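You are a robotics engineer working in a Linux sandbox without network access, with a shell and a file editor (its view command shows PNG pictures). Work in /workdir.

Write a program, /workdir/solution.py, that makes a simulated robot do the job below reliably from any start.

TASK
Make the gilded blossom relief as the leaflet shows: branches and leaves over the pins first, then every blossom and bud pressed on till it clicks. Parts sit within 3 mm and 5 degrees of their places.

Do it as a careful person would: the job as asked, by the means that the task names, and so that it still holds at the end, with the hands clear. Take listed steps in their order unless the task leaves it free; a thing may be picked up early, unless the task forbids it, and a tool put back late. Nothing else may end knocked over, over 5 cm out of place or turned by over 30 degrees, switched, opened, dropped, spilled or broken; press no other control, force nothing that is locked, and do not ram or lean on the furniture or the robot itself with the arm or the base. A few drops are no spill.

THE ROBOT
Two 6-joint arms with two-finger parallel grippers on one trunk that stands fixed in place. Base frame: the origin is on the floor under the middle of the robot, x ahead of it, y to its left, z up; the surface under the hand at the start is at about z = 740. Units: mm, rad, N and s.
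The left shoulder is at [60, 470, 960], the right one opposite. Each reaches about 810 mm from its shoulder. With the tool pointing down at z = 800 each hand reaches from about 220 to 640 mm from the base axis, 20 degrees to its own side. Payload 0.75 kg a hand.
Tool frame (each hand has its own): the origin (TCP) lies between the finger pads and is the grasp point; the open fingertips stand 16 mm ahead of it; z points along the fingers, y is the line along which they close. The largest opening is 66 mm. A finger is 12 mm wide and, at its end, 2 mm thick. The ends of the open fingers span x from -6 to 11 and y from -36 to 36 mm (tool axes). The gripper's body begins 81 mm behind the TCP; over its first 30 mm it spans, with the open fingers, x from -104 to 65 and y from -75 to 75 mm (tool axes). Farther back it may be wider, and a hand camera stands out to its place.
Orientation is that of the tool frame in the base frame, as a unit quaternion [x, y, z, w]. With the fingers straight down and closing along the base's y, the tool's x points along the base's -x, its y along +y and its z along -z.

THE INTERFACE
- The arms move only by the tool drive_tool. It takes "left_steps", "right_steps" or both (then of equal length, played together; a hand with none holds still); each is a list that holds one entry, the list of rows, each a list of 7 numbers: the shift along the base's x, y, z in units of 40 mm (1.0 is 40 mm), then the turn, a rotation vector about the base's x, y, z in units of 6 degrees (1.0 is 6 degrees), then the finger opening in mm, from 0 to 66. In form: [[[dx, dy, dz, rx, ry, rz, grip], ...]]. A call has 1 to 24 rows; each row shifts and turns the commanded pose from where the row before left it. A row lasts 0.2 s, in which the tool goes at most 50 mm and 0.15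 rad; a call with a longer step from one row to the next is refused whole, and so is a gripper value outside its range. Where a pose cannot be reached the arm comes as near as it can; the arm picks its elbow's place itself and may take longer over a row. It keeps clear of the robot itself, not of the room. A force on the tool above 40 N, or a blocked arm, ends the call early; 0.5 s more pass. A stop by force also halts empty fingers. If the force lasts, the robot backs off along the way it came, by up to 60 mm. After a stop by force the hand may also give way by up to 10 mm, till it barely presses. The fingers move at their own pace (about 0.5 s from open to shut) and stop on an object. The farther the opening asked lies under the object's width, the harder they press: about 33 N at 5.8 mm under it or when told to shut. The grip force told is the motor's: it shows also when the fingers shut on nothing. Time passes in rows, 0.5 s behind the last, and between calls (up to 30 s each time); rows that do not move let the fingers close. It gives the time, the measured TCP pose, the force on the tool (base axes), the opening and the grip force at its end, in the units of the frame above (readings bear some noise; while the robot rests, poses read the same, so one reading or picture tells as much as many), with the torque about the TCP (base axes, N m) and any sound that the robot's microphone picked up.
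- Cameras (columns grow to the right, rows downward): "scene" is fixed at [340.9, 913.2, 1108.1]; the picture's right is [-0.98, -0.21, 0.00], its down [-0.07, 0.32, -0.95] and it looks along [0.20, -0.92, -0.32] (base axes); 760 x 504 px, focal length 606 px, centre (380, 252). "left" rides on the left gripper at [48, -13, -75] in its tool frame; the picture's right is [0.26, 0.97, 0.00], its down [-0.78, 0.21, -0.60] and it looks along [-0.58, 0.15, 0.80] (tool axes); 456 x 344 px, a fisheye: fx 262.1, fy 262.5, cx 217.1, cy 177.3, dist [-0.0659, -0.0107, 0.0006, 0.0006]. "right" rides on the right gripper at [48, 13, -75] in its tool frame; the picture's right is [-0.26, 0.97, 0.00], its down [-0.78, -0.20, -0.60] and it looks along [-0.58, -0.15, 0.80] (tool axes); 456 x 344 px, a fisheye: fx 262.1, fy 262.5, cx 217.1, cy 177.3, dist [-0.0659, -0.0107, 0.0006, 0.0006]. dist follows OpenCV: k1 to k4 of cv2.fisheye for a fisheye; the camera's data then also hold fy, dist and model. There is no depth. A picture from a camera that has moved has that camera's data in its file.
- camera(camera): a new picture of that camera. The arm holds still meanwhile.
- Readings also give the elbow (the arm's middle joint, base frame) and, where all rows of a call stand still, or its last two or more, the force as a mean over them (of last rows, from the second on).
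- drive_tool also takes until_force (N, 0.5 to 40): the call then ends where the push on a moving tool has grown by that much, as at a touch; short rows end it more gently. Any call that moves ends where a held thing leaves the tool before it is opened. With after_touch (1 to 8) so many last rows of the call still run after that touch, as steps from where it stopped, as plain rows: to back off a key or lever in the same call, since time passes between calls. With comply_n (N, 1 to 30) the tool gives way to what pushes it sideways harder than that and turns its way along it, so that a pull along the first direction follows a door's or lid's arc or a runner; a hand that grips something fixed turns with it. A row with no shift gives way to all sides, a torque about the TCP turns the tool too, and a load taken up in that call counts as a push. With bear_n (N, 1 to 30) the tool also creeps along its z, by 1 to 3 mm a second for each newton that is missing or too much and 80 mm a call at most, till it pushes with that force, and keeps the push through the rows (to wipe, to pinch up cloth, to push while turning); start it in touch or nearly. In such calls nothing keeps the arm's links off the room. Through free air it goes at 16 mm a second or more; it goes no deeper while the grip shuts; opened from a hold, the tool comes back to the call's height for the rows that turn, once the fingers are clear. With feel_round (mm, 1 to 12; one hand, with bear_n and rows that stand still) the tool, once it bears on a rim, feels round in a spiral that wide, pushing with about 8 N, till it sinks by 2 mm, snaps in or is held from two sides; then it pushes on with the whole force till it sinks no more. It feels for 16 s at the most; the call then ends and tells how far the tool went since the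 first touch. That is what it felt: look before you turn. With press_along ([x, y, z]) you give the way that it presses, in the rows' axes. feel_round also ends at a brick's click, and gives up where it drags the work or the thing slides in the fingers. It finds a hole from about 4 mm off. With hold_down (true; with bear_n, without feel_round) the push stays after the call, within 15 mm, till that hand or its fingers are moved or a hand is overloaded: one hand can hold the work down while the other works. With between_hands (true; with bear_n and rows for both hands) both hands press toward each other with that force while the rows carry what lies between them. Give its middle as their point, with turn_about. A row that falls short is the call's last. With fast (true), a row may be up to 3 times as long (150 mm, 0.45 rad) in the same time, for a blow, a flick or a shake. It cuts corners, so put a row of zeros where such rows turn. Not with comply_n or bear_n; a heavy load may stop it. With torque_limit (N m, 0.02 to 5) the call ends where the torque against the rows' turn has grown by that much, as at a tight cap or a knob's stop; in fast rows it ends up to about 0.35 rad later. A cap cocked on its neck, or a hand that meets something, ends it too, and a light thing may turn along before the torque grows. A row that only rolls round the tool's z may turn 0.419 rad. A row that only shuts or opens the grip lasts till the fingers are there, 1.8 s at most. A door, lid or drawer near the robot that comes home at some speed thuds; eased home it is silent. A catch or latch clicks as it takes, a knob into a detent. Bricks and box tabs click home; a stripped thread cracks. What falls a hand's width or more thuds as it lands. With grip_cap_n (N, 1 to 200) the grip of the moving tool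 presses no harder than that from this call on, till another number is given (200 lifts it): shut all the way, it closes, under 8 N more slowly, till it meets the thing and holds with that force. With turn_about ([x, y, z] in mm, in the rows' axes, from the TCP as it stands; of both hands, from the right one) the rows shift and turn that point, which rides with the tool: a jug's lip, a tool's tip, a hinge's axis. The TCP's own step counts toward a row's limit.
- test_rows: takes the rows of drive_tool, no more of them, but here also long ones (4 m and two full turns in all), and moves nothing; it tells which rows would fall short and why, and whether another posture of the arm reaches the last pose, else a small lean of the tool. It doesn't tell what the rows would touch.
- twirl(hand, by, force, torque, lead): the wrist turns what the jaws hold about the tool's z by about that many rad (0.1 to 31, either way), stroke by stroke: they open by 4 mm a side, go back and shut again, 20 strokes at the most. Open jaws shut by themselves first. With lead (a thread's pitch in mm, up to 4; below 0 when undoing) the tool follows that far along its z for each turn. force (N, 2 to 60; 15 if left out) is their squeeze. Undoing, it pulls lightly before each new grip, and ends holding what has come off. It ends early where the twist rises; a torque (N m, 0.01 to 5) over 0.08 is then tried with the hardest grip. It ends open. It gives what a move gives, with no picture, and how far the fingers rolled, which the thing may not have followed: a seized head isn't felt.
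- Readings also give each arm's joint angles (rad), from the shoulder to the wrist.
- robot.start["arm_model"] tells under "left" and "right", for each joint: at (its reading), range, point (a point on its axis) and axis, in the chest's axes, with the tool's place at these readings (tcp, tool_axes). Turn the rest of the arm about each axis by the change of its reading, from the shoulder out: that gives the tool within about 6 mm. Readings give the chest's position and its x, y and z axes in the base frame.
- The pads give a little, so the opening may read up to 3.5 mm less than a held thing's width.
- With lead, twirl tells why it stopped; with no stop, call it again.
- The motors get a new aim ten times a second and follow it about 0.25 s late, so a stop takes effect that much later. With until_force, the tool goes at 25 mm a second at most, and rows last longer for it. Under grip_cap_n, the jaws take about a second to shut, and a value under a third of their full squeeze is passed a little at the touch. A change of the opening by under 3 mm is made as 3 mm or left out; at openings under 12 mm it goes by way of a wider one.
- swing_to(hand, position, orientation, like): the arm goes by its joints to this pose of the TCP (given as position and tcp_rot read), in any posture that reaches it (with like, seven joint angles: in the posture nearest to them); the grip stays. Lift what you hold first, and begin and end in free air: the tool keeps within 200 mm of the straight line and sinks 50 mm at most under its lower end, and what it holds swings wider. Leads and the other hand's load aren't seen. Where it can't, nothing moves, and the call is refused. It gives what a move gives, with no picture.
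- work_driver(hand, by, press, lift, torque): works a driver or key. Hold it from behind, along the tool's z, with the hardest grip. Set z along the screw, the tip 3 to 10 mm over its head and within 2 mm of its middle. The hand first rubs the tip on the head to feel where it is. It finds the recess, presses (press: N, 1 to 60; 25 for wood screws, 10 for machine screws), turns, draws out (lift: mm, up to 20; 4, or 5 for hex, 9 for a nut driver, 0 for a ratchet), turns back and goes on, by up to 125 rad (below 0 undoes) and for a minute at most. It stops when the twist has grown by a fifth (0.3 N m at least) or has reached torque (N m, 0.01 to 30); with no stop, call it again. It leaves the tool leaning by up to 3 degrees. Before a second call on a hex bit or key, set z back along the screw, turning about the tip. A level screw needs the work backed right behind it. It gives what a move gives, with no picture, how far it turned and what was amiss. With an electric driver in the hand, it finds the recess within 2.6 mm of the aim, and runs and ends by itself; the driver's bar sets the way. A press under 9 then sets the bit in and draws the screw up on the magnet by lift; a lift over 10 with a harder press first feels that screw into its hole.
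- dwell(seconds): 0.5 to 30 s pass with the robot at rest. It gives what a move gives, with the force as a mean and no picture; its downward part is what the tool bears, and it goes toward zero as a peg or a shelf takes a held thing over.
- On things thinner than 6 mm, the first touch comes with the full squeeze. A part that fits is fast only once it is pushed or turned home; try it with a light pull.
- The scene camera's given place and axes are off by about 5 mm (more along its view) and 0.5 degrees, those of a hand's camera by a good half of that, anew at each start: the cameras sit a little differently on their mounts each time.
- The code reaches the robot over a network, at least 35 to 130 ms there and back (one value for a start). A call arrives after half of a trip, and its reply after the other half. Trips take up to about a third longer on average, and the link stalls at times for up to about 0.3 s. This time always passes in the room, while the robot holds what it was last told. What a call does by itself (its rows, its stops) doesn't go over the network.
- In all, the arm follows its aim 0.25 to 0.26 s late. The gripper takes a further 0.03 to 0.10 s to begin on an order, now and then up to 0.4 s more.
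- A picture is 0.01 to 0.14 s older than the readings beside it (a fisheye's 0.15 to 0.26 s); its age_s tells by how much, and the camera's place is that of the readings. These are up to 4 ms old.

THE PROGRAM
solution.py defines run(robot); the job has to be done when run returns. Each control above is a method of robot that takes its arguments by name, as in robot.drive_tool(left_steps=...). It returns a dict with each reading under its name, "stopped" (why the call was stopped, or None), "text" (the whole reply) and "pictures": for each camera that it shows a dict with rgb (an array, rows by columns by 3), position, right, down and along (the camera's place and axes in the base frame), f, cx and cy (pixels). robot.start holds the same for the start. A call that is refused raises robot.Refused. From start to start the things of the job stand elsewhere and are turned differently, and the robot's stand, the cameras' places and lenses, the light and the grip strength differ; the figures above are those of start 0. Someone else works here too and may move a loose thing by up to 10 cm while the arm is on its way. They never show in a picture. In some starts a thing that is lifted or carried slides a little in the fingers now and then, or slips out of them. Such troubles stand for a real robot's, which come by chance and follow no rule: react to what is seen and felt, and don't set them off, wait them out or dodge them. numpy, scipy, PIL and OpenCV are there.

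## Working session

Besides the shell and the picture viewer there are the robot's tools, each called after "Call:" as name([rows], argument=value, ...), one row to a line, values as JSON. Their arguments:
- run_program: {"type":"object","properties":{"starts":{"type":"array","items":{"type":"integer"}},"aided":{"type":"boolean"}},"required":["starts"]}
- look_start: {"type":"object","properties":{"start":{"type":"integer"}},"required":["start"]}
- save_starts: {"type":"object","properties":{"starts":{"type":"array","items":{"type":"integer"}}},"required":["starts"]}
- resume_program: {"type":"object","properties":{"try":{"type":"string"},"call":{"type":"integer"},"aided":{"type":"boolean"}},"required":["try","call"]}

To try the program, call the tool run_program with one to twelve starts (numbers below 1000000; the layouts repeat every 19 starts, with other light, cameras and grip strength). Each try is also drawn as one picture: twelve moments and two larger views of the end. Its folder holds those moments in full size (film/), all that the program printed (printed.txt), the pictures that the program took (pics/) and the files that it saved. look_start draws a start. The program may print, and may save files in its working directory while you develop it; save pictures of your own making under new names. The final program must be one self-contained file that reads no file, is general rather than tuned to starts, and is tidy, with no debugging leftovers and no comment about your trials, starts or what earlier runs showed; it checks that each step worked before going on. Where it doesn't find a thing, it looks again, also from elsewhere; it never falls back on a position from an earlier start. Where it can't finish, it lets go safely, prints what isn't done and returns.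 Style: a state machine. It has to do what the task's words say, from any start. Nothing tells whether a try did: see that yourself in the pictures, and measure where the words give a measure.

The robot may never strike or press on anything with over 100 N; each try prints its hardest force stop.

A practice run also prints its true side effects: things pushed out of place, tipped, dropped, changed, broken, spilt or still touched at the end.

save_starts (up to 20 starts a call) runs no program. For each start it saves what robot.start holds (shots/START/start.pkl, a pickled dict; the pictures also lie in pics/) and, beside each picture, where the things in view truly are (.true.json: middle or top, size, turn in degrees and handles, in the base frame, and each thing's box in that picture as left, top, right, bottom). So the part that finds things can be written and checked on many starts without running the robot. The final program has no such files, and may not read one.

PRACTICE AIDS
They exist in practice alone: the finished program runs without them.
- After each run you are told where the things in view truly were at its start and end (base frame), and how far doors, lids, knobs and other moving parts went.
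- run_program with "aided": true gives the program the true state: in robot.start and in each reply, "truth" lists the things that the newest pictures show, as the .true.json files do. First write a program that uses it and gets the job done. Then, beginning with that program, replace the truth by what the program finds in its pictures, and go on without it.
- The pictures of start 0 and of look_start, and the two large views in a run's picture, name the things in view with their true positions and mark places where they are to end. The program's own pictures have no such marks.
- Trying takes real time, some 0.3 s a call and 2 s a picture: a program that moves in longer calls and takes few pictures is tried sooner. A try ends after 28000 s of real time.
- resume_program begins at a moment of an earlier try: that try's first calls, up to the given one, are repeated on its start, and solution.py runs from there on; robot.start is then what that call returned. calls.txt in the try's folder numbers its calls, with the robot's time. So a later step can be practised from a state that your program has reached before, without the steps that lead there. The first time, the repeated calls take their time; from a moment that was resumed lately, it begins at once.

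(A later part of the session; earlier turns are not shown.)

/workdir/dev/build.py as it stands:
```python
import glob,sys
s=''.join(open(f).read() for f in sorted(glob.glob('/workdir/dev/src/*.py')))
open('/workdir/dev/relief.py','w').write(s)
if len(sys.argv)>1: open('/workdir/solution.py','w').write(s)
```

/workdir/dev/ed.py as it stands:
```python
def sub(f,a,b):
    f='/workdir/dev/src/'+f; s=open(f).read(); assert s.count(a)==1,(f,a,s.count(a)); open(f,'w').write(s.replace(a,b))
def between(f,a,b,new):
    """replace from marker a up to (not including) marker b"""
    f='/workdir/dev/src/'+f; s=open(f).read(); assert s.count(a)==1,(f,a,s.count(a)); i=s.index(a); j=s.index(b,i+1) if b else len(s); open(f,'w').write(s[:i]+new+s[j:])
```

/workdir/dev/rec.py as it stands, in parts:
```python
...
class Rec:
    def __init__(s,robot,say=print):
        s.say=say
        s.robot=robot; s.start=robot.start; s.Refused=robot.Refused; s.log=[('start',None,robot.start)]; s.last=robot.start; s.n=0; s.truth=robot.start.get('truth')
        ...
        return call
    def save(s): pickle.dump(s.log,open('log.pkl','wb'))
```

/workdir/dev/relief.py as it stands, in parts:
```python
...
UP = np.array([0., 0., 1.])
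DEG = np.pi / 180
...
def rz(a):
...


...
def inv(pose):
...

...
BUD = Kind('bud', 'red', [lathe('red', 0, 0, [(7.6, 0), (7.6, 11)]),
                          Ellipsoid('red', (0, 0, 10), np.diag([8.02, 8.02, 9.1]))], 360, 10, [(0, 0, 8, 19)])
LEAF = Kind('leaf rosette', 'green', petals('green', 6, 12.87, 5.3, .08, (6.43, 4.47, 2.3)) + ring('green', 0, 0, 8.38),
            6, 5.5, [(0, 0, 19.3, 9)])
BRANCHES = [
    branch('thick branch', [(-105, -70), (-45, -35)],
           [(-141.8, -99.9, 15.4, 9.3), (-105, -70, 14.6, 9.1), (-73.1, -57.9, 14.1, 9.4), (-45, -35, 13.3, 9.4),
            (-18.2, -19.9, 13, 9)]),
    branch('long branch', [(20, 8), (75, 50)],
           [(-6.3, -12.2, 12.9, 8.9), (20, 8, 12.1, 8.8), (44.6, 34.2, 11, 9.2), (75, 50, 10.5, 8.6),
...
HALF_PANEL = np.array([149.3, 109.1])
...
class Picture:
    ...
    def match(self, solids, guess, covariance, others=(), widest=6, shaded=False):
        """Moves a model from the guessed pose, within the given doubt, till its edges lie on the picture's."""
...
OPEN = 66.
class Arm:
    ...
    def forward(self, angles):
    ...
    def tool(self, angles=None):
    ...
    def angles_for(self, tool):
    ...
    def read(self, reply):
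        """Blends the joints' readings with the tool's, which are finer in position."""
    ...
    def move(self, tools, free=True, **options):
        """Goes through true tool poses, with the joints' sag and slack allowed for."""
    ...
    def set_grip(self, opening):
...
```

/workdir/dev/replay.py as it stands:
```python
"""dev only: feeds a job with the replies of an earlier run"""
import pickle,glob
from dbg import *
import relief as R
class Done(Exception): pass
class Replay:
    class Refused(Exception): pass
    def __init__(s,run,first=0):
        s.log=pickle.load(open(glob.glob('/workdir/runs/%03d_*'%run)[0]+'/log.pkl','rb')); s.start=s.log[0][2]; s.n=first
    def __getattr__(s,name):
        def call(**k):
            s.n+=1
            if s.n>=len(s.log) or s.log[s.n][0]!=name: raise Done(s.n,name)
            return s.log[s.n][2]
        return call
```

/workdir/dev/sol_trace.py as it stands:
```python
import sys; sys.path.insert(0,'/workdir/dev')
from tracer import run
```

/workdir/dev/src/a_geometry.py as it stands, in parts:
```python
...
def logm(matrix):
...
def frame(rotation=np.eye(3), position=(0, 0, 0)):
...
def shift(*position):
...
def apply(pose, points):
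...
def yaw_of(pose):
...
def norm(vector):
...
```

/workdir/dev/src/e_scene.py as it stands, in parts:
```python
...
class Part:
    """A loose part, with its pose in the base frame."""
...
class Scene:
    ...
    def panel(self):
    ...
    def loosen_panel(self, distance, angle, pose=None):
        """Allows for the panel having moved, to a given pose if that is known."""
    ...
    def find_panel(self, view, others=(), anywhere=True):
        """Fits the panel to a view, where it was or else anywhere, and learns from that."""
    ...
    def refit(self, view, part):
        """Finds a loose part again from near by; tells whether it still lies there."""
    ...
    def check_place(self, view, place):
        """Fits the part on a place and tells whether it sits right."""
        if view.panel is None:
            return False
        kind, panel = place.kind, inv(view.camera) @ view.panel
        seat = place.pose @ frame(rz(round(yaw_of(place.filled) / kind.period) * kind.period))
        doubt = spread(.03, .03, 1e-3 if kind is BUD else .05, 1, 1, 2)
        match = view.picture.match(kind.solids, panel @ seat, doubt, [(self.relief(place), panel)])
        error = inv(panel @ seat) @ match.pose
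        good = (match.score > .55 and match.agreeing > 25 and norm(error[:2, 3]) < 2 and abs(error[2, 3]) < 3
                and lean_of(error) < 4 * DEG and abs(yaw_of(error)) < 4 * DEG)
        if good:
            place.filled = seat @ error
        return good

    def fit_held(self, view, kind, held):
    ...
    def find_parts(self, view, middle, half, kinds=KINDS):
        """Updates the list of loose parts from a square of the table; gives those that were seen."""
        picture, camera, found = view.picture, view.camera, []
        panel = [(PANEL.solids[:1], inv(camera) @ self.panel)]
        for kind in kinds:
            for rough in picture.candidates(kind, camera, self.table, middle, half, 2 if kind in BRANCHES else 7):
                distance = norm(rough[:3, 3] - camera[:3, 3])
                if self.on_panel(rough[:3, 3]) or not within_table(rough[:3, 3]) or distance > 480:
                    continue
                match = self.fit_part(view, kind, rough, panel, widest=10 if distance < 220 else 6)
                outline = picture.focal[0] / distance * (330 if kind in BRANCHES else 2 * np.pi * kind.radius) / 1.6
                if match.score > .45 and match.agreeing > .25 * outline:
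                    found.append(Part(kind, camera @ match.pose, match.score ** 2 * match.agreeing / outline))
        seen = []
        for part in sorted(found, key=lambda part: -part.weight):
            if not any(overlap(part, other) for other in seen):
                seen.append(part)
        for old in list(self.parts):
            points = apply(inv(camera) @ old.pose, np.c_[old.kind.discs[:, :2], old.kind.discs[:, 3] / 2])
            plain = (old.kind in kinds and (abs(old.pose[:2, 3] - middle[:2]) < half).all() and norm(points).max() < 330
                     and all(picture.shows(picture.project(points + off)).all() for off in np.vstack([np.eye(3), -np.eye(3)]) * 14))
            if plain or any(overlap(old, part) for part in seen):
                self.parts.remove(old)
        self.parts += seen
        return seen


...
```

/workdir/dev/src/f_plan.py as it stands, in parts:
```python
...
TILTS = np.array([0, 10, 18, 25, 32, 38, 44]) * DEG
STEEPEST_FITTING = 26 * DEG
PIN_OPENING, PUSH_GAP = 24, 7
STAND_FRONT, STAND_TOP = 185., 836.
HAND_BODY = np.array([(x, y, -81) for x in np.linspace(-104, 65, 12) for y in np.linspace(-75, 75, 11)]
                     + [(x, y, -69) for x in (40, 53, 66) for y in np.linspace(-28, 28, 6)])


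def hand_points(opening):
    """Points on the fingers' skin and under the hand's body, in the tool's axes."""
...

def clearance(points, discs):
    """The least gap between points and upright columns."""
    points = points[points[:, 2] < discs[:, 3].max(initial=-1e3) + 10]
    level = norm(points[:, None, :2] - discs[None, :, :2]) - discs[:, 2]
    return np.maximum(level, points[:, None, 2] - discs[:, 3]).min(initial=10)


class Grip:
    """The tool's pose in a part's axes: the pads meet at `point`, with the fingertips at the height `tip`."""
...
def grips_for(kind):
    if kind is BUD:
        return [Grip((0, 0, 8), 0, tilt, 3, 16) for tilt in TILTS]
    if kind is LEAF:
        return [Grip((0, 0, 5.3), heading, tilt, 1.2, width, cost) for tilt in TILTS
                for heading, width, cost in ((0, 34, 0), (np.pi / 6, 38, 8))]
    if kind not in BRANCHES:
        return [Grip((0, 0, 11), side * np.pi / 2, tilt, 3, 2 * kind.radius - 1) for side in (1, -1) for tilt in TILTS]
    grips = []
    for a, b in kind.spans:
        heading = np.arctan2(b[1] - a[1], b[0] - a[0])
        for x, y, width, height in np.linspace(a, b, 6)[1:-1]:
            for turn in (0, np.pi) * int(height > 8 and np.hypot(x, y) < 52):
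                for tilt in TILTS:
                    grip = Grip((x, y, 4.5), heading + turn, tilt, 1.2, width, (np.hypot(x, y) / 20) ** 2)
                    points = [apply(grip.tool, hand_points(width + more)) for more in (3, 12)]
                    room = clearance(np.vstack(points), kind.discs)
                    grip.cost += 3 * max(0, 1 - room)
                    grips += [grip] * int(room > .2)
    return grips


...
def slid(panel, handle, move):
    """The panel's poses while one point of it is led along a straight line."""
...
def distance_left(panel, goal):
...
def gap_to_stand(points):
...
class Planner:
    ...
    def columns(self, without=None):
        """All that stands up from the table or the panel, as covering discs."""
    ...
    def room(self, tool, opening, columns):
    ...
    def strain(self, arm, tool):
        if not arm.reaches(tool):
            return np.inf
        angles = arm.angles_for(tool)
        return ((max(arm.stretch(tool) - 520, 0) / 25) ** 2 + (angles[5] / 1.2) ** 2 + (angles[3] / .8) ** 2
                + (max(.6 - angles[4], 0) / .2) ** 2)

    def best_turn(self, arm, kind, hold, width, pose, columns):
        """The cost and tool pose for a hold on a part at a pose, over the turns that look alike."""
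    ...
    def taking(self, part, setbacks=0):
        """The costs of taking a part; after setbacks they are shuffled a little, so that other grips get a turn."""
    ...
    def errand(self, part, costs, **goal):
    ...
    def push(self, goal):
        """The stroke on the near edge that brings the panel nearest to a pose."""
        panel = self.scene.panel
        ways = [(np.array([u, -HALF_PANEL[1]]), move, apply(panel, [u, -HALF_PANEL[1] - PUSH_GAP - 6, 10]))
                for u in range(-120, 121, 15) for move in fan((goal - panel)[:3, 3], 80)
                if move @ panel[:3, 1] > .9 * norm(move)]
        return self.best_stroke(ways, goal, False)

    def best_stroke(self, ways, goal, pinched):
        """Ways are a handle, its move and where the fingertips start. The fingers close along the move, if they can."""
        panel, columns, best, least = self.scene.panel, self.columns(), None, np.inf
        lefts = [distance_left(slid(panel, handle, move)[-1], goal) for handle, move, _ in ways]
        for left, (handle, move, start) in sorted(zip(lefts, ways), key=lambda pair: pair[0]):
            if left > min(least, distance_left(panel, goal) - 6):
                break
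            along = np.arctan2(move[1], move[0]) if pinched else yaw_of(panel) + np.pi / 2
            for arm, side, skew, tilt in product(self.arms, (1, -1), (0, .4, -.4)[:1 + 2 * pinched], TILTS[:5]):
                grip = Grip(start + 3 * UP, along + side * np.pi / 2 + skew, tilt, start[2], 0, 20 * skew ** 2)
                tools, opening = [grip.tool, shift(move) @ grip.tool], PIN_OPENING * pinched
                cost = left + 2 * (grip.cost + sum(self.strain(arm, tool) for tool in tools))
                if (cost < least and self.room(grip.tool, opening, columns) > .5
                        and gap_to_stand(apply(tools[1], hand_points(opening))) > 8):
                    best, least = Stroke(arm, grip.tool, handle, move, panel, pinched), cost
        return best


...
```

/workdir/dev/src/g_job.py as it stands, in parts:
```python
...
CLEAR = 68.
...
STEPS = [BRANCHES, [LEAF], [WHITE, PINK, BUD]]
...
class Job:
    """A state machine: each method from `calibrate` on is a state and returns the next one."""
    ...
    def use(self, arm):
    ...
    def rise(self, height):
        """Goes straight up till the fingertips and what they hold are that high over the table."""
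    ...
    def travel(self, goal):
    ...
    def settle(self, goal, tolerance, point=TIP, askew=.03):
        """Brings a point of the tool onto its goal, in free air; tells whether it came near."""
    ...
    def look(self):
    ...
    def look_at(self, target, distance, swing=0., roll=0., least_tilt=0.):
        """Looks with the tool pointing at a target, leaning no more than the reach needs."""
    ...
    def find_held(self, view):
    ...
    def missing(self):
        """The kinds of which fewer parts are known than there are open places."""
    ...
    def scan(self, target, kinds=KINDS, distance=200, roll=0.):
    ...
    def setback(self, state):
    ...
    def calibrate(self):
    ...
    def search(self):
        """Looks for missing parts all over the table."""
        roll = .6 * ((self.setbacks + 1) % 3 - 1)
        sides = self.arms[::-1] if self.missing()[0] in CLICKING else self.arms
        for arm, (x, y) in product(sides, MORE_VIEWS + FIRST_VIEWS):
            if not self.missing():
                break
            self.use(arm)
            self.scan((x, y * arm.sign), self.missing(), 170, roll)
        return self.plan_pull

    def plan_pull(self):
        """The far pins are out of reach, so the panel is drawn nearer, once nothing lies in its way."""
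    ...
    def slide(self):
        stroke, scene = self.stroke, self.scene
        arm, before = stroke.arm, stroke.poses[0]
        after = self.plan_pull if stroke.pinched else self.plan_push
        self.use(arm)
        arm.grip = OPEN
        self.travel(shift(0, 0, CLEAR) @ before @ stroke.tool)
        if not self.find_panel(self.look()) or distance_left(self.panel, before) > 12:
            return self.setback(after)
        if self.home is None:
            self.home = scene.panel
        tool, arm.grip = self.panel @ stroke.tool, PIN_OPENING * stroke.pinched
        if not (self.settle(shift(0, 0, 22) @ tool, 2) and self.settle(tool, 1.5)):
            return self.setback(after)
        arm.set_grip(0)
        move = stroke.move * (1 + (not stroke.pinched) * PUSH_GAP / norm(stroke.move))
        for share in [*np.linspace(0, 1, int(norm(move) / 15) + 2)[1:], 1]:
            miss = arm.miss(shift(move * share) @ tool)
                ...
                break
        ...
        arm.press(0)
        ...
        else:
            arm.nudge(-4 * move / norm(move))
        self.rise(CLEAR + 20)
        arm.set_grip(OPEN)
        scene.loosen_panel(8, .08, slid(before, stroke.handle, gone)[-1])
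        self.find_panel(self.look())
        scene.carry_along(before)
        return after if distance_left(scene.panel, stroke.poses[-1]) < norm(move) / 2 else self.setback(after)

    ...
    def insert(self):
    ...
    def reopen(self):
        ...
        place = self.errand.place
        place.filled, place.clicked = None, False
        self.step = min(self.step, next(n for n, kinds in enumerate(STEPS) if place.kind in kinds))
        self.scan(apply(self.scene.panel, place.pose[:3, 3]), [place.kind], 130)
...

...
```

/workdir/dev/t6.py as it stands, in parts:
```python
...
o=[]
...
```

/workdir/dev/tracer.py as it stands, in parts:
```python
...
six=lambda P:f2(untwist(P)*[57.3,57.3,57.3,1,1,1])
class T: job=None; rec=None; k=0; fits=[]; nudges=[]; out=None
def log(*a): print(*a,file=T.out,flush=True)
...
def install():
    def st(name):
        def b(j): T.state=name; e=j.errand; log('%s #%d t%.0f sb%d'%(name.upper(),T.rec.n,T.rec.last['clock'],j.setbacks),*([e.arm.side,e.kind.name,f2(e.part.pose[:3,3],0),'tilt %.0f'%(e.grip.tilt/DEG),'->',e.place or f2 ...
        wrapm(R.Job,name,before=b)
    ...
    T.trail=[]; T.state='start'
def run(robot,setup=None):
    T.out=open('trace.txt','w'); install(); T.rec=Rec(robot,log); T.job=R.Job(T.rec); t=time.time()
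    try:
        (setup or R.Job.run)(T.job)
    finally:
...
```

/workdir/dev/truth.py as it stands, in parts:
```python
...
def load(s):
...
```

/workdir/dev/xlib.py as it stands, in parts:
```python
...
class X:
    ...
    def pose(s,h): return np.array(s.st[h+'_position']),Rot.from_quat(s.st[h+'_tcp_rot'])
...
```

View /workdir/dev/a.png

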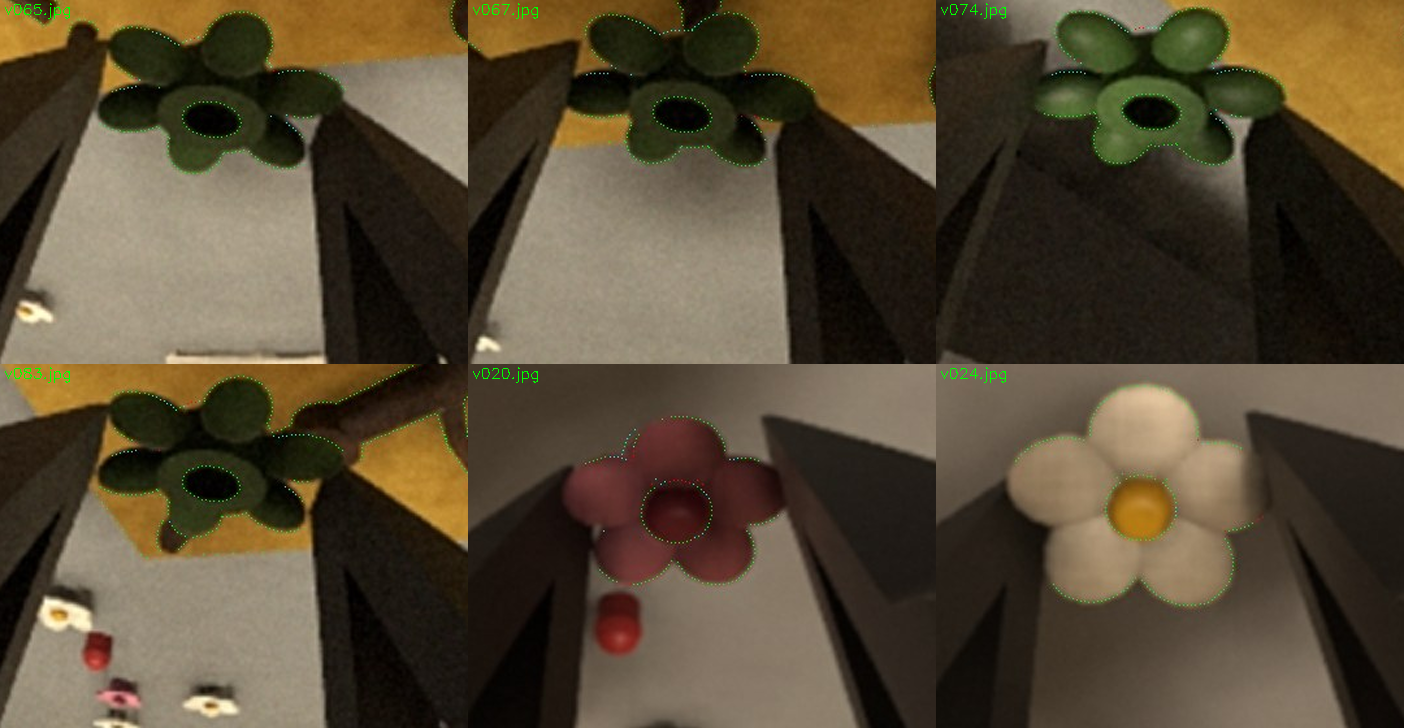

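```bash
cd /workdir/dev; cat ba.py | head -70; python3 -c "
import json
for t in json.load(open('/workdir/shots/7/pics/000_scene.true.json'))['things']: print({k:v for k,v in t.items() if k!='box'})"; ls
```

```text
from vis1 import *
def outline(pic,s,T,step=.7):
    P=s.rim(inv(T)[:3,3]); P=np.vstack([P,P[:1]]); Q=apply(T,P); Q/=np.linalg.norm(Q,axis=1)[:,None]
    L=np.concatenate([[0],np.cumsum(np.linalg.norm(np.diff(Q,axis=0),axis=1)+1e-9)])*pic.f[0]
    t=np.linspace(0,L[-1],min(600,max(24,int(L[-1]/step))),endpoint=False)
    uv=pic.project(apply(T,np.stack([np.interp(t,L,P[:,i]) for i in range(3)],1)))
    t=np.roll(uv,-1,0)-np.roll(uv,1,0); n=np.stack([t[:,1],-t[:,0]],1); n/=np.linalg.norm(n,axis=1)[:,None]+1e-9
    return uv,n*np.sign((n*(uv-uv.mean(0))).sum())
def dist(pic,s,T,pts):
    uv,n=outline(pic,s,T); j=((pts[:,None]-uv[None])**2).sum(2).argmin(1)
    return ((uv[j]-pts)*n[j]).sum(1)
def same(a,b): return (np.array_equal(a.pts,b.pts) if isinstance(a,Hull) else np.array_equal(a.A,b.A) and np.array_equal(a.mid,b.mid))
def bundle(build,par,sig,views,sched=(3,2,2),wfun=None,verbose=True,extra=None):
    """views: dicts pic,T(cam<-body),mask,prior(6x6 about body origin in cam axes or None),T0. par dict, sig dict of free ones."""
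    names=[k for k in par if k in sig]; p0=dict(par); par=dict(par); par.setdefault('bias',0.)
    for reach in sched:
        h=.06; cache={}
        def get(arg):
            if arg not in cache:
                b_=build if arg is None else (lambda p:build(p,arg))
                S=b_(par); Sd=[[b_({**par,k:par[k]+d}) for d in(h,-h)] for k in names]
                cache[arg]=S,Sd,[[i for i in range(len(S)) if not same(S[i],s[0][i])] for s in Sd]
            return cache[arg]
        A=np.diag([1/sig[k]**2 for k in names]); b=A@np.array([par[k]-p0[k] for k in names]); keep=[]; rs=[]; groups={}
        for v in views:
            S,Sd,ch=get(v.get('w')); pic,T=v['pic'],v['T']; e=contour(pic,[(S,T)]+v.get('others',[]),v['mask'])
            if e is None or (e['body']==0).sum()<15: continue
            e={k:x[e['body']==0] for k,x in e.items()}; e=measure(pic,e,reach); v['e']=e
            pts=e['uv']+e['off'][:,None]*e['n']; r=par['bias']-e['off']
            w=e['good']/(1+(r/(.35*reach))**2)**2/.8**2*(wfun(e) if wfun else 1); rs.append(r[e['good']])
            Js=np.zeros((len(r),len(names)))
            for j,k in enumerate(names):
                if k=='bias': Js[:,j]=1
                for i in ch[j]:
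                    m=e['solid']==i
                    if m.any(): Js[m,j]=(dist(pic,Sd[j][0][i],T,pts[m])-dist(pic,Sd[j][1][i],T,pts[m]))/(2*h)
            f=lambda x:(pic.project(apply(T@twist(x,np.zeros(3)),e['P']))*e['n']).sum(1)
            Jp=np.stack([(f(d)-f(-d))/2e-4 for d in np.eye(6)*1e-4],1)
            g=groups.setdefault(v.get('group',id(v)),dict(v=[],H=np.eye(6)*1e-3,g=np.zeros(6),B=0))
            if 'prior' in v and not g['v']:
                D=inv(v['T0'])@T; x=np.r_[logm(D[:3,:3]),D[:3,3]]; g['H']=g['H']+v['prior']; g['g']=g['g']+v['prior']@x
            g['v'].append(v); g['H']=g['H']+Jp.T@(Jp*w[:,None]); g['g']=g['g']+Jp.T@(w*r); g['B']=g['B']+Js.T@(Jp*w[:,None])
            A+=Js.T@(Js*w[:,None]); b+=Js.T@(w*r); v['H']=g['H']; keep.append(v)
        for g in groups.values():
            g['Hi']=np.linalg.inv(g['H']); A-=g['B']@g['Hi']@g['B'].T; b-=g['B']@g['Hi']@g['g']
        d=-np.linalg.solve(A,b) if names else np.zeros(0)
        for k,x in zip(names,d): par[k]+=x
        for g in groups.values():
            for v in g['v']: v['T']=v['T']@twist(-g['Hi']@(g['g']+g['B'].T@d),np.zeros(3))
        rs=np.concatenate(rs)
        if verbose: print('reach',reach,'views',len(keep),'n',len(rs),'mad',round(float(np.median(abs(rs)))*1.48,3))
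    if names and verbose:
        sd=np.sqrt(np.diag(np.linalg.inv(A))); print(', '.join(f'{k}={par[k]:.2f}({s:.2f})' for k,s in zip(names,sd)))
    return par
{'name': 'gilded panel', 'centre': [495.0, 49.0, 758.0], 'size': [300.0, 220.0, 36.0], 'yaw': -89.0, 'tilt': 0, 'foot_top_z': [740.0, 776.0]}
{'name': 'thick branch', 'centre': [436.0, 299.0, 744.0], 'size': [132.0, 91.0, 9.0], 'yaw': -121.0, 'tilt': 0, 'foot_top_z': [740.0, 749.0]}
{'name': 'long branch', 'centre': [595.0, 317.0, 744.0], 'size': [145.0, 112.0, 9.0], 'yaw': -124.0, 'tilt': 0, 'foot_top_z': [740.0, 749.0]}
{'name': 'forked branch', 'centre': [385.0, 481.0, 744.0], 'size': [78.0, 143.0, 9.0], 'yaw': -89.0, 'tilt': 0, 'foot_top_z': [740.0, 749.0]}
{'name': 'bent branch', 'centre': [524.0, 327.0, 744.0], 'size': [154.0, 44.0, 9.0], 'yaw': -112.0, 'tilt': 0, 'foot_top_z': [740.0, 749.0]}
{'name': 'leaf rosette', 'centre': [677.0, 100.0, 744.0], 'size': [37.0, 37.0, 8.0], 'yaw': -59.0, 'tilt': 0, 'foot_top_z': [740.0, 748.0]}
{'name': 'leaf rosette', 'centre': [662.0, 250.0, 744.0], 'size': [37.0, 37.0, 8.0], 'yaw': -88.0, 'tilt': 0, 'foot_top_z': [740.0, 748.0]}
{'name': 'leaf rosette', 'centre': [695.0, 389.0, 744.0], 'size': [37.0, 37.0, 8.0], 'yaw': -69.0, 'tilt': 0, 'foot_top_z': [740.0, 748.0]}
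{'name': 'white blossom', 'centre': [409.0, -205.0, 747.0], 'size': [33.0, 34.0, 14.0], 'yaw': -92.0, 'tilt': 0, 'foot_top_z': [740.0, 754.0]}
{'name': 'white blossom', 'centre': [519.0, -253.0, 747.0], 'size': [33.0, 34.0, 14.0], 'yaw': -42.0, 'tilt': 0, 'foot_top_z': [740.0, 754.0]}
{'name': 'white blossom', 'centre': [703.0, -312.0, 747.0], 'size': [33.0, 34.0, 14.0], 'yaw': -50.0, 'tilt': 0, 'foot_top_z': [740.0, 754.0]}
{'name': 'white blossom', 'centre': [430.0, -340.0, 747.0], 'size': [33.0, 34.0, 14.0], 'yaw': 8.0, 'tilt': 0, 'foot_top_z': [740.0, 754.0]}
{'name': 'white blossom', 'centre': [650.0, -221.0, 747.0], 'size': [33.0, 34.0, 14.0], 'yaw': 48.0, 'tilt': 0, 'foot_top_z': [740.0, 754.0]}
{'name': 'pink blossom', 'centre': [369.0, -262.0, 747.0], 'size': [29.0, 29.0, 14.0], 'yaw': 100.0, 'tilt': 0, 'foot_top_z': [740.0, 754.0]}
{'name': 'pink blossom', 'centre': [488.0, -348.0, 747.0], 'size': [29.0, 29.0, 14.0], 'yaw': 107.0, 'tilt': 0, 'foot_top_z': [740.0, 754.0]}
{'name': 'pink blossom', 'centre': [510.0, -141.0, 747.0], 'size': [29.0, 29.0, 14.0], 'yaw': 132.0, 'tilt': 0, 'foot_top_z': [740.0, 754.0]}
__pycache__
a.png
b.png
ba.py
build.py
data0.pkl
data0.py
dbg.py
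ed.py
ex.py
ex2.py
fing.py
fing2.py
fit0.pkl
fit0.py
fit1.pkl
fit1.py
fit2.py
geo.py
kin0.py
leaf.py
leaf2.py
leaflet0.png
leaflet1.png
leaflet10.png
leaflet11.png
leaflet12.png
leaflet13.png
leaflet14.png
leaflet15.png
leaflet16.png
leaflet17.png
leaflet18.png
leaflet2.png
leaflet3.png
leaflet4.png
leaflet5.png
leaflet6.png
leaflet7.png
leaflet8.png
leaflet9.png
m0.png
m1.png
m2.png
m3.png
m4.png
mont.py
ortho.py
parts.py
parts2.py
plot.py
rec.py
ref.png
relief.py
replay.py
sol_trace.py
src
stiff.py
stiff2.py
t1.py
t2.py
t3.py
t4.py
t5.py
t6.py
t7.py
t8.py
tracer.py
truth.py
vis0.py
vis1.py
xlib.py
```

```bash
cd /workdir/dev; cat > e1.py <<'E'
from ed import *
sub('e_scene.py',"""                if match.score > .45 and match.agreeing > .25 * outline:
""","""                least = (.65, .45) if kind in BRANCHES else (.45, .25)
                if match.score > least[0] and match.agreeing > least[1] * outline:
""")
# stand
sub('f_plan.py',"""STAND_FRONT, STAND_TOP = 185., 836.
HAND_BODY = np.array([(x, y, -81) for x in np.linspace(-104, 65, 12) for y in np.linspace(-75, 75, 11)]
                     + [(x, y, -69) for x in (40, 53, 66) for y in np.linspace(-28, 28, 6)])
""","""STAND_FRONT, STAND_TOP = 185., 836.
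HAND_BODY = np.array([(x, y, -81) for x in np.linspace(-104, 65, 12) for y in np.linspace(-75, 75, 11)]
                     + [(x, y, -69) for x in (40, 53, 66) for y in np.linspace(-28, 28, 6)])
""")
sub('f_plan.py',"""def clearance(points""","""OPEN_HAND = hand_points(OPEN)


def clearance(points""")
sub('f_plan.py',"""        angles = arm.angles_for(tool)
        return ((max""","""        angles = arm.angles_for(tool)
        if tool[0, 3] < 340 and gap_to_stand(apply(arm.forward(angles), OPEN_HAND)) < 1:
            return np.inf
        return ((max""")
sub('f_plan.py',"PIN_OPENING, PUSH_GAP = 24, 7","PIN_OPENING, PUSH_GAP = 24, 9")
sub('f_plan.py',"-HALF_PANEL[1] - PUSH_GAP - 6, 10]))","-HALF_PANEL[1] - PUSH_GAP - 8, 11]))")
between('f_plan.py',"            along = np.arctan2(move[1], move[0]) if pinched","                tools, opening =","""            along = np.arctan2(move[1], move[0]) if pinched else yaw_of(panel) + np.pi / 2
            skews = (0, .4, -.4) if pinched else (0, .5, 1, 1.5, -.5, -1, -1.5)
            for arm, side, skew, tilt in product(self.arms, (1, -1), skews, TILTS[:5]):
                grip = Grip(start + 3 * UP, along + side * np.pi / 2 + skew, tilt, start[2], 0, 20 * pinched * skew ** 2)
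""")
sub('f_plan.py',"self.room(grip.tool, opening, columns) > .5\n","self.room(grip.tool, opening, columns) > (.5 if pinched else 5)\n")
sub('g_job.py',"""        self.travel(shift(0, 0, CLEAR) @ before @ stroke.tool)
        if not self.find_panel(self.look()) or distance_left(self.panel, before) > 12:
            return self.setback(after)
""","""        view = None if stroke.pinched else self.look_at(before[:2, 3], 160)
        self.travel(shift(0, 0, CLEAR) @ before @ stroke.tool)
        if not self.find_panel(view or self.look()) or distance_left(self.panel, before) > 12:
            return self.setback(after)
""")
sub('g_job.py',"""        self.rise(CLEAR + 20)
        arm.set_grip(OPEN)
        scene.loosen_panel(8, .08, slid(before, stroke.handle, gone)[-1])
        self.find_panel(self.look())
""","""        scene.loosen_panel(8, .08, slid(before, stroke.handle, gone)[-1])
        self.rise(CLEAR + 20)
        self.find_panel(self.look_at(scene.panel[:2, 3], 160))
""")
sub('g_job.py',"""            self.scan((x, y * arm.sign), self.missing(), 170, roll)
""","""            self.scan((x, y * arm.sign), self.missing(), 170, roll)
        self.setbacks += 3 * bool(self.missing())
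""")
sub('e_scene.py',"""        if good:
            place.filled = seat @ error
        return good
""","""        if match.score > .55:
            place.filled = seat @ error
        return good
""")
between('g_job.py',"        place.filled, place.clicked = None, False\n        self.step","        return self.plan_pull\n\n    def set_down","""        part = Part(place.kind, self.scene.panel @ place.filled)
        place.filled, place.clicked = None, False
        self.step = min(self.step, next(n for n, kinds in enumerate(STEPS) if place.kind in kinds))
        self.scene.parts.append(part)
""")
E
python3 e1.py; python3 build.py; python3 t6.py
python3 - <<'E'
s=open('/workdir/dev/tracer.py').read()
s=s.replace("def run(robot,setup=None):","""class Pk(pickle.Pickler):
    def persistent_id(s,o):
        if isinstance(o,R.Kind): return ('k',o.name)
        if isinstance(o,Rec): return ('r',)
class Un(pickle.Unpickler):
    def persistent_load(s,i): return T.rec if i[0]=='r' else {k.name:k for k in R.KINDS+[R.PANEL]}[i[1]]
def checkpoint(j,name):
    os.makedirs('ck',exist_ok=True); Pk(open('ck/%d.pkl'%T.rec.n,'wb')).dump((j,name,T.k))
def restore(run,call):
    import glob
    j,name,T.k=Un(open(glob.glob('/workdir/runs/%03d_*'%run)[0]+'/ck/%d.pkl'%call,'rb')).load(); T.rec.n=T.rec.first=call
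    for a in j.arms: a.errors=j.scene.state[j.scene.share[a]]
    new=R.Job.__new__(R.Job); return j,name
def go(j,state):
    first=j.calibrate; j.calibrate=lambda:(delattr(j,'calibrate'),getattr(j,state))[1]; j.run()
def run(robot,setup=None,resume=None):""")
s=s.replace("T.job=R.Job(T.rec); t=time.time()","t=time.time()\n    if resume: T.job,name=restore(*resume); setup=setup or (lambda j:go(j,name))\n    else: T.job=R.Job(T.rec)")
s=s.replace("def b(j): T.state=name;","def b(j): T.state=name; name in('choose','plan_pull','plan_push','recover','insert','press_home','check') and not os.path.exists('ck/%d.pkl'%T.rec.n) and checkpoint(j,name);")
open('/workdir/dev/tracer.py','w').write(s)
s=open('/workdir/dev/rec.py').read()
s=s.replace("def save(s): pickle.dump(s.log,","def save(s): pickle.dump([s.log[0]]*getattr(s,'first',0)+s.log,")
open('/workdir/dev/rec.py','w').write(s)
E
cat > /workdir/solution.py <<'E'
import sys; sys.path.insert(0,'/workdir/dev')
import tracer
from tracer import *
def exp(j):
    j.calibrate()
    if j.missing(): j.search()
    checkpoint(j,'plan_pull')
    for kind,heads in ((LEAF,(0,8,15,22,30,38,45,60,75,90)),(BUD,(0,)),):
        part=min([p for p in j.scene.parts if p.kind is kind],key=lambda p:j.planner.taking(p).min())
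        e=j.planner.errand(part,j.planner.taking(part)); arm=e.arm; j.use(arm); j.errand=e
        k=np.argmin([norm(logm((part.pose@t@e.grip.tool)[:3,:3].T@j.planner.best_turn(arm,kind,e.grip.tool,38,part.pose,j.planner.columns(part))[1][:3,:3])) for t in kind.turns])
        for h in heads:
            g=Grip((0,0,kind.level),h*DEG-(np.pi/3 if h>45 else 0)*0,e.grip.tilt,1.2 if kind is LEAF else 3,38)
            f=lambda:part.pose@kind.turns[k]@frame(rz(-np.pi/4))@frame(rz(-np.pi/12))@g.tool
            arm.grip=52; j.travel(shift(0,0,26)@f()); j.scene.refit(j.look(),part); j.settle(shift(0,0,9)@f(),2); j.settle(f(),1)
            before=part.pose; arm.set_grip(0); w=arm.opening; j.held=inv(arm.tool())@part.pose; j.find_held(j.look()); j.held=None
            arm.set_grip(52); j.rise(30); j.scene.refit(j.look(),part); log('HEAD',h,'w',w,'turned',six(inv(before)@part.pose))
def run(robot): tracer.run(robot,exp)
E
```

```text
0 th>[410 225] lo>[510 375] r[-40 -87] t18 r[20  8] t10 [361 -31 -93] r-15 r-30 r0 1 1.4s
1 wh>[ 410 -250] wh>[ 485 -400] pi>[ 510 -475] l[ 25 -55] t25 r[ 25 -55] t0 [359 -30 -88] r45 r45 12 1.2s
2 wh>[ 485 -325] wh>[ 510 -400] l[ 25 -55] t25 r[ 25 -55] t10 [362 -38 -96] r45 r45 r60 3 1.2s
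3 wh>[ 435 -250] pi>[ 485 -325] pi>[ 510 -400] l[ 25 -55] t32 l[-40 -87] t10 [364 -20 -82] r0 r0 l-45 7 1.7s
4 wh>[ 485 -350] l[ 25 -55] t18 l[-40 -87] t0 [362 -26 -86] r15 r30 9 1.1s
5 wh>[ 435 -275] pi>[ 460 -350] l[ 25 -55] t18 l[20  8] t25 [360 -31 -91] r60 r60 3 0.8s
6 wh>[ 510 -325] pi>[ 510 -525] l[ 25 -55] t25 r[ 25 -55] t0 [362 -37 -96] r45 r45 10 1.0s
7 wh>[ 435 -250] pi>[ 510 -425] l[ 25 -55] t18 l[-20  60] t25 [359 -30 -90] r60 r75 8 0.8s
8 wh>[ 385 -250] l[ 25 -55] t25 l[-40 -87] t0 [360 -30 -89] r15 r30 2 1.1s
9 wh>[ 410 -250] wh>[ 510 -350] l[ 25 -55] t18 l[ 25 -55] t18 [359 -31 -89] r45 r60 16 0.7s
10 wh>[ 485 -325] l[ 25 -55] t18 l[-45 -35] t10 [364 -28 -84] r30 l0 13 0.8s
11 th>[485 350] wh>[ 460 -250] wh>[ 385 -250] pi>[ 435 -325] pi>[ 535 -300] l[ 25 -55] t32 r[ 25 -55] t10 [363 -40 -98] r45 r45 r60 5 1.8s
12 wh>[ 460 -250] wh>[ 510 -300] pi>[ 510 -450] l[ 25 -55] t25 l[ 25 -55] t18 [362 -37 -95] r45 r45 r75 3 1.3s
13 wh>[ 460 -325] pi>[ 510 -375] l[ 25 -55] t25 r[ 25 -55] t0 [362 -37 -96] r45 r45 20 1.0s
14 wh>[ 485 -350] l[ 25 -55] t25 l[-40 -87] t0 [362 -26 -86] r15 r30 6 1.1s
15 wh>[ 435 -250] pi>[ 510 -425] l[ 25 -55] t25 r[ 25 -55] t0 [362 -38 -96] r45 r45 r90 4 1.1s
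16 wh>[ 485 -325] wh>[ 510 -400] l[ 25 -55] t25 r[ 25 -55] t0 [359 -30 -88] r45 r45 2 1.0s
17 wh>[ 435 -250] pi>[ 510 -400] l[ 25 -55] t32 r[ 25 -55] t10 [362 -37 -95] r45 r45 r60 5 1.1s
18 wh>[ 485 -350] l[ 25 -55] t25 l[-40 -87] t0 [361 -29 -88] r30 r15 2 1.1s
```

Call:
run_program(starts=[3], aided=true)

```text
start 3: the program crashed; ended at 238 s after 208 calls; force stops 0; side effects: none; picture: runs/019_start3/film.png
truly, at the start (base frame, mm): gilded panel middle [549.0, 2.0, 758.0], turned -90.0 degrees; thick branch middle [470.0, 272.0, 744.0], turned -101.0 degrees; long branch middle [631.0, 319.0, 744.0], turned -113.0 degrees; forked branch middle [503.0, 479.0, 744.0], turned -71.0 degrees; bent branch middle [404.0, 299.0, 744.0], turned -102.0 degrees; leaf rosette middle [634.0, 207.0, 744.0], turned -76.0 degrees; leaf rosette middle [729.0, 231.0, 744.0], turned -71.0 degrees; leaf rosette middle [674.0, 308.0, 744.0], turned -75.0 degrees; white blossom middle [341.0, -80.0, 747.0], turned -120.0 degrees; white blossom middle [532.0, -265.0, 747.0], turned -63.0 degrees; white blossom middle [687.0, -340.0, 747.0], turned -60.0 degrees; white blossom middle [396.0, -397.0, 747.0], turned -32.0 degrees; white blossom middle [644.0, -228.0, 747.0], turned 36.0 degrees; pink blossom middle [372.0, -168.0, 747.0], turned 45.0 degrees; pink blossom middle [580.0, -326.0, 747.0], turned 83.0 degrees; pink blossom middle [582.0, -206.0, 747.0], turned 122.0 degrees
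truly, at the end (base frame, mm): gilded panel middle [549.0, 2.0, 758.0], turned -90.0 degrees; thick branch middle [470.0, 272.0, 744.0], turned -101.0 degrees; long branch middle [631.0, 319.0, 744.0], turned -113.0 degrees; forked branch middle [503.0, 479.0, 744.0], turned -71.0 degrees; bent branch middle [404.0, 299.0, 744.0], turned -102.0 degrees; leaf rosette middle [631.0, 198.0, 744.0], turned -73.0 degrees; leaf rosette middle [729.0, 231.0, 744.0], turned -71.0 degrees; leaf rosette middle [674.0, 308.0, 744.0], turned -75.0 degrees; white blossom middle [341.0, -80.0, 747.0], turned -120.0 degrees; white blossom middle [532.0, -265.0, 747.0], turned -63.0 degrees; white blossom middle [687.0, -340.0, 747.0], turned -60.0 degrees; white blossom middle [396.0, -397.0, 747.0], turned -32.0 degrees; white blossom middle [644.0, -228.0, 747.0], turned 36.0 degrees; pink blossom middle [372.0, -168.0, 747.0], turned 45.0 degrees; pink blossom middle [580.0, -326.0, 747.0], turned 83.0 degrees; pink blossom middle [582.0, -206.0, 747.0], turned 122.0 degrees
Traceback (most recent call last):
  File "solution.py", line 18, in run
    def run(robot): tracer.run(robot,exp)
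                    ~~~~~~~~~~^^^^^^^^^^^
  File "/workdir/dev/tracer.py", line 100, in run
    flush(); T.rec.save(); pickle.dump((T.fits,T.nudges),open('fits.pkl','wb')); print('calls',T.rec.n,'views',T.k,'clock',T.rec.last['clock'],'cpu %.0f'%time.process_time(),'wall %.0f'%(time.time()-t))
             ~~~~~~~~~~^^
  File "/workdir/dev/rec.py", line 16, in save
    def save(s): pickle.dump([s.log[0]]*getattr(s,'first',0)+s.log,open('log.pkl','wb'))
                             ~~~~~~~~~~^~~~~~~~~~~~~~~~~~~~~
TypeError: can't multiply sequence by non-int of type 'function'
```

```bash
cd /workdir/dev; sed -i "s/getattr(s,'first',0)/s.first/; s/s.say=say/s.say=say; s.first=0/" rec.py; grep -E "HEAD|held|parts" ../runs/019_start3/trace.txt
```

```text
  v5 parts be fo lo th le missing ['le', 'bu', 'pi', 'wh'] 5
  v6 parts lo fo le le le missing ['bu', 'pi', 'wh'] 7
  v7 parts fo th missing ['bu', 'pi', 'wh'] 7
  v8 parts lo be th missing ['bu', 'pi', 'wh'] 7
  v13 parts bu bu wh wh pi wh pi pi pi pi missing ['bu', 'wh'] 17
  v14 parts bu pi wh wh wh pi pi missing [] 20
  v15 parts wh pi bu pi pi missing [] 20
  v16 parts bu bu wh pi pi wh pi pi missing [] 20
  v18 held 0.73 144 w35.8 [0.1 0.2 -0.3 -0.6 1.3 1.2] sd [0.25 0.24 0.22 0.13 0.37 0.24]
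HEAD 0 w 35.8 turned [0.0 -0.1 -0.1 -0.9 0.5 0.1]
  v21 held 0.73 146 w35.3 [-0.4 -0.0 -0.9 -0.3 -0.7 0.4] sd [0.24 0.26 0.21 0.10 0.32 0.20]
HEAD 8 w 35.3 turned [0.0 0.1 -0.5 -0.8 -1.1 -0.4]
  v24 held 0.77 150 w33.3 [0.2 0.0 -6.2 -1.4 0.8 0.8] sd [0.22 0.27 0.19 0.06 0.26 0.26]
HEAD 15 w 33.3 turned [-0.1 0.0 -6.4 -1.5 0.8 0.4]
  v27 held 0.76 146 w33.3 [0.4 0.2 -0.0 -0.9 0.5 0.6] sd [0.21 0.26 0.20 0.05 0.29 0.18]
HEAD 22 w 33.3 turned [0.0 0.1 -0.1 -1.3 0.1 -0.0]
  v30 held 0.53 101 w34.2 [-1.1 4.1 -7.6 -2.9 -1.3 1.8] sd [0.34 0.33 0.24 0.10 0.52 0.32]
HEAD 30 w 34.2 turned [0.0 0.0 0.0 0.0 0.0 0.0]
  v33 held 0.83 164 w35.6 [0.2 -0.2 0.1 -0.3 0.2 0.9] sd [0.21 0.24 0.19 0.08 0.28 0.18]
HEAD 38 w 35.6 turned [-0.1 0.1 -0.0 0.0 -0.9 0.6]
  v36 held 0.81 157 w35.8 [0.1 -0.1 0.4 0.0 -0.5 0.5] sd [0.24 0.23 0.21 0.13 0.32 0.21]
HEAD 45 w 35.8 turned [-0.0 0.0 0.2 -0.0 -0.7 0.3]
  v39 held 0.83 151 w34.2 [-0.1 0.6 -0.9 2.2 0.3 1.0] sd [0.27 0.22 0.22 0.25 0.34 0.25]
HEAD 60 w 34.2 turned [-0.1 0.0 -0.7 2.4 -0.2 0.4]
  v42 held 0.78 152 w33.3 [0.1 0.6 9.1 -2.2 1.1 0.6] sd [0.29 0.25 0.24 0.30 0.24 0.23]
HEAD 75 w 33.3 turned [-0.1 0.0 9.9 -2.4 0.9 0.5]
  v45 held 0.85 168 w35.8 [0.4 0.5 0.3 -0.3 -0.5 0.5] sd [0.23 0.22 0.20 0.28 0.13 0.19]
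HEAD 90 w 35.8 turned [0.1 0.0 0.2 -0.2 -0.2 -0.2]
  v48 held 0.92 45 w14.3 [-0.1 -0.4 0.0 0.5 -0.1 -0.5] sd [1.10 1.24 0.06 0.22 0.24 0.77]
HEAD 0 w 14.3 turned [-0.0 -0.0 0.0 0.4 -0.1 -0.6]
```

```bash
cd /workdir/dev; cat > e1.py <<'E'
from ed import *
sub('f_plan.py',"""        return [Grip((0, 0, 5.3), heading, tilt, 1.2, width, cost) for tilt in TILTS
                for heading, width, cost in ((0, 34, 0), (np.pi / 6, 38, 8))]
""","""        return [Grip((0, 0, 5.3), heading * DEG, tilt, 1.2, 37) for heading in (7.5, 37.5) for tilt in TILTS]
""")
E
python3 e1.py; python3 build.py; cp sol_trace.py ../solution.py
```

```text
(no output)
```

Call:
run_program(starts=[3], aided=true)

```text
start 3: the program ran to its end; ended at 1197 s after 912 calls; force stops 0; side effects: none; picture: runs/020_start3/film.png
truly, at the start (base frame, mm): gilded panel middle [549.0, 2.0, 758.0], turned -90.0 degrees; thick branch middle [470.0, 272.0, 744.0], turned -101.0 degrees; long branch middle [631.0, 319.0, 744.0], turned -113.0 degrees; forked branch middle [503.0, 479.0, 744.0], turned -71.0 degrees; bent branch middle [404.0, 299.0, 744.0], turned -102.0 degrees; leaf rosette middle [634.0, 207.0, 744.0], turned -76.0 degrees; leaf rosette middle [729.0, 231.0, 744.0], turned -71.0 degrees; leaf rosette middle [674.0, 308.0, 744.0], turned -75.0 degrees; white blossom middle [341.0, -80.0, 747.0], turned -120.0 degrees; white blossom middle [532.0, -265.0, 747.0], turned -63.0 degrees; white blossom middle [687.0, -340.0, 747.0], turned -60.0 degrees; white blossom middle [396.0, -397.0, 747.0], turned -32.0 degrees; white blossom middle [644.0, -228.0, 747.0], turned 36.0 degrees; pink blossom middle [372.0, -168.0, 747.0], turned 45.0 degrees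; pink blossom middle [580.0, -326.0, 747.0], turned 83.0 degrees; pink blossom middle [582.0, -206.0, 747.0], turned 122.0 degrees
truly, at the end (base frame, mm): gilded panel middle [434.0, -27.0, 758.0], turned -96.0 degrees; thick branch middle [383.0, 59.0, 764.0], turned -96.0 degrees; long branch middle [466.0, -94.0, 764.0], turned -96.0 degrees; forked branch middle [467.0, 48.0, 764.0], turned -96.0 degrees; bent branch middle [386.0, -82.0, 764.0], turned -96.0 degrees; leaf rosette middle [351.0, 22.0, 764.0], turned 162.0 degrees; leaf rosette middle [425.0, -112.0, 764.0], turned -156.0 degrees; leaf rosette middle [495.0, -14.0, 764.0], turned -96.0 degrees; white blossom middle [433.0, 43.0, 767.0], turned -83.0 degrees; white blossom middle [487.0, -93.0, 770.0], turned 131.0 degrees; white blossom middle [379.0, 21.0, 768.0], turned 130.0 degrees; white blossom middle [377.0, -46.0, 776.0], turned 48.0 degrees; white blossom middle [423.0, 15.0, 770.0], turned 128.0 degrees; pink blossom middle [515.0, -341.0, 747.0], turned 16.0 degrees; pink blossom middle [580.0, -326.0, 747.0], turned 83.0 degrees; pink blossom middle [582.0, -206.0, 747.0], turned 122.0 degrees
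Not done, as too many tries in a row went wrong: bud at (-20, 60), bud at (85, 0), bud at (-40, -87), pink blossom at (-125, 36), pink blossom at (-88, -5), pink blossom at (20, 8), pink blossom at (30, 85), pink blossom at (90, -50), white blossom at (-105, -70), white blossom at (-75, 55), white blossom at (-45, -35), white blossom at (75, 50).
calls 912 views 134 clock 1197.3 cpu 45 wall 1202
```

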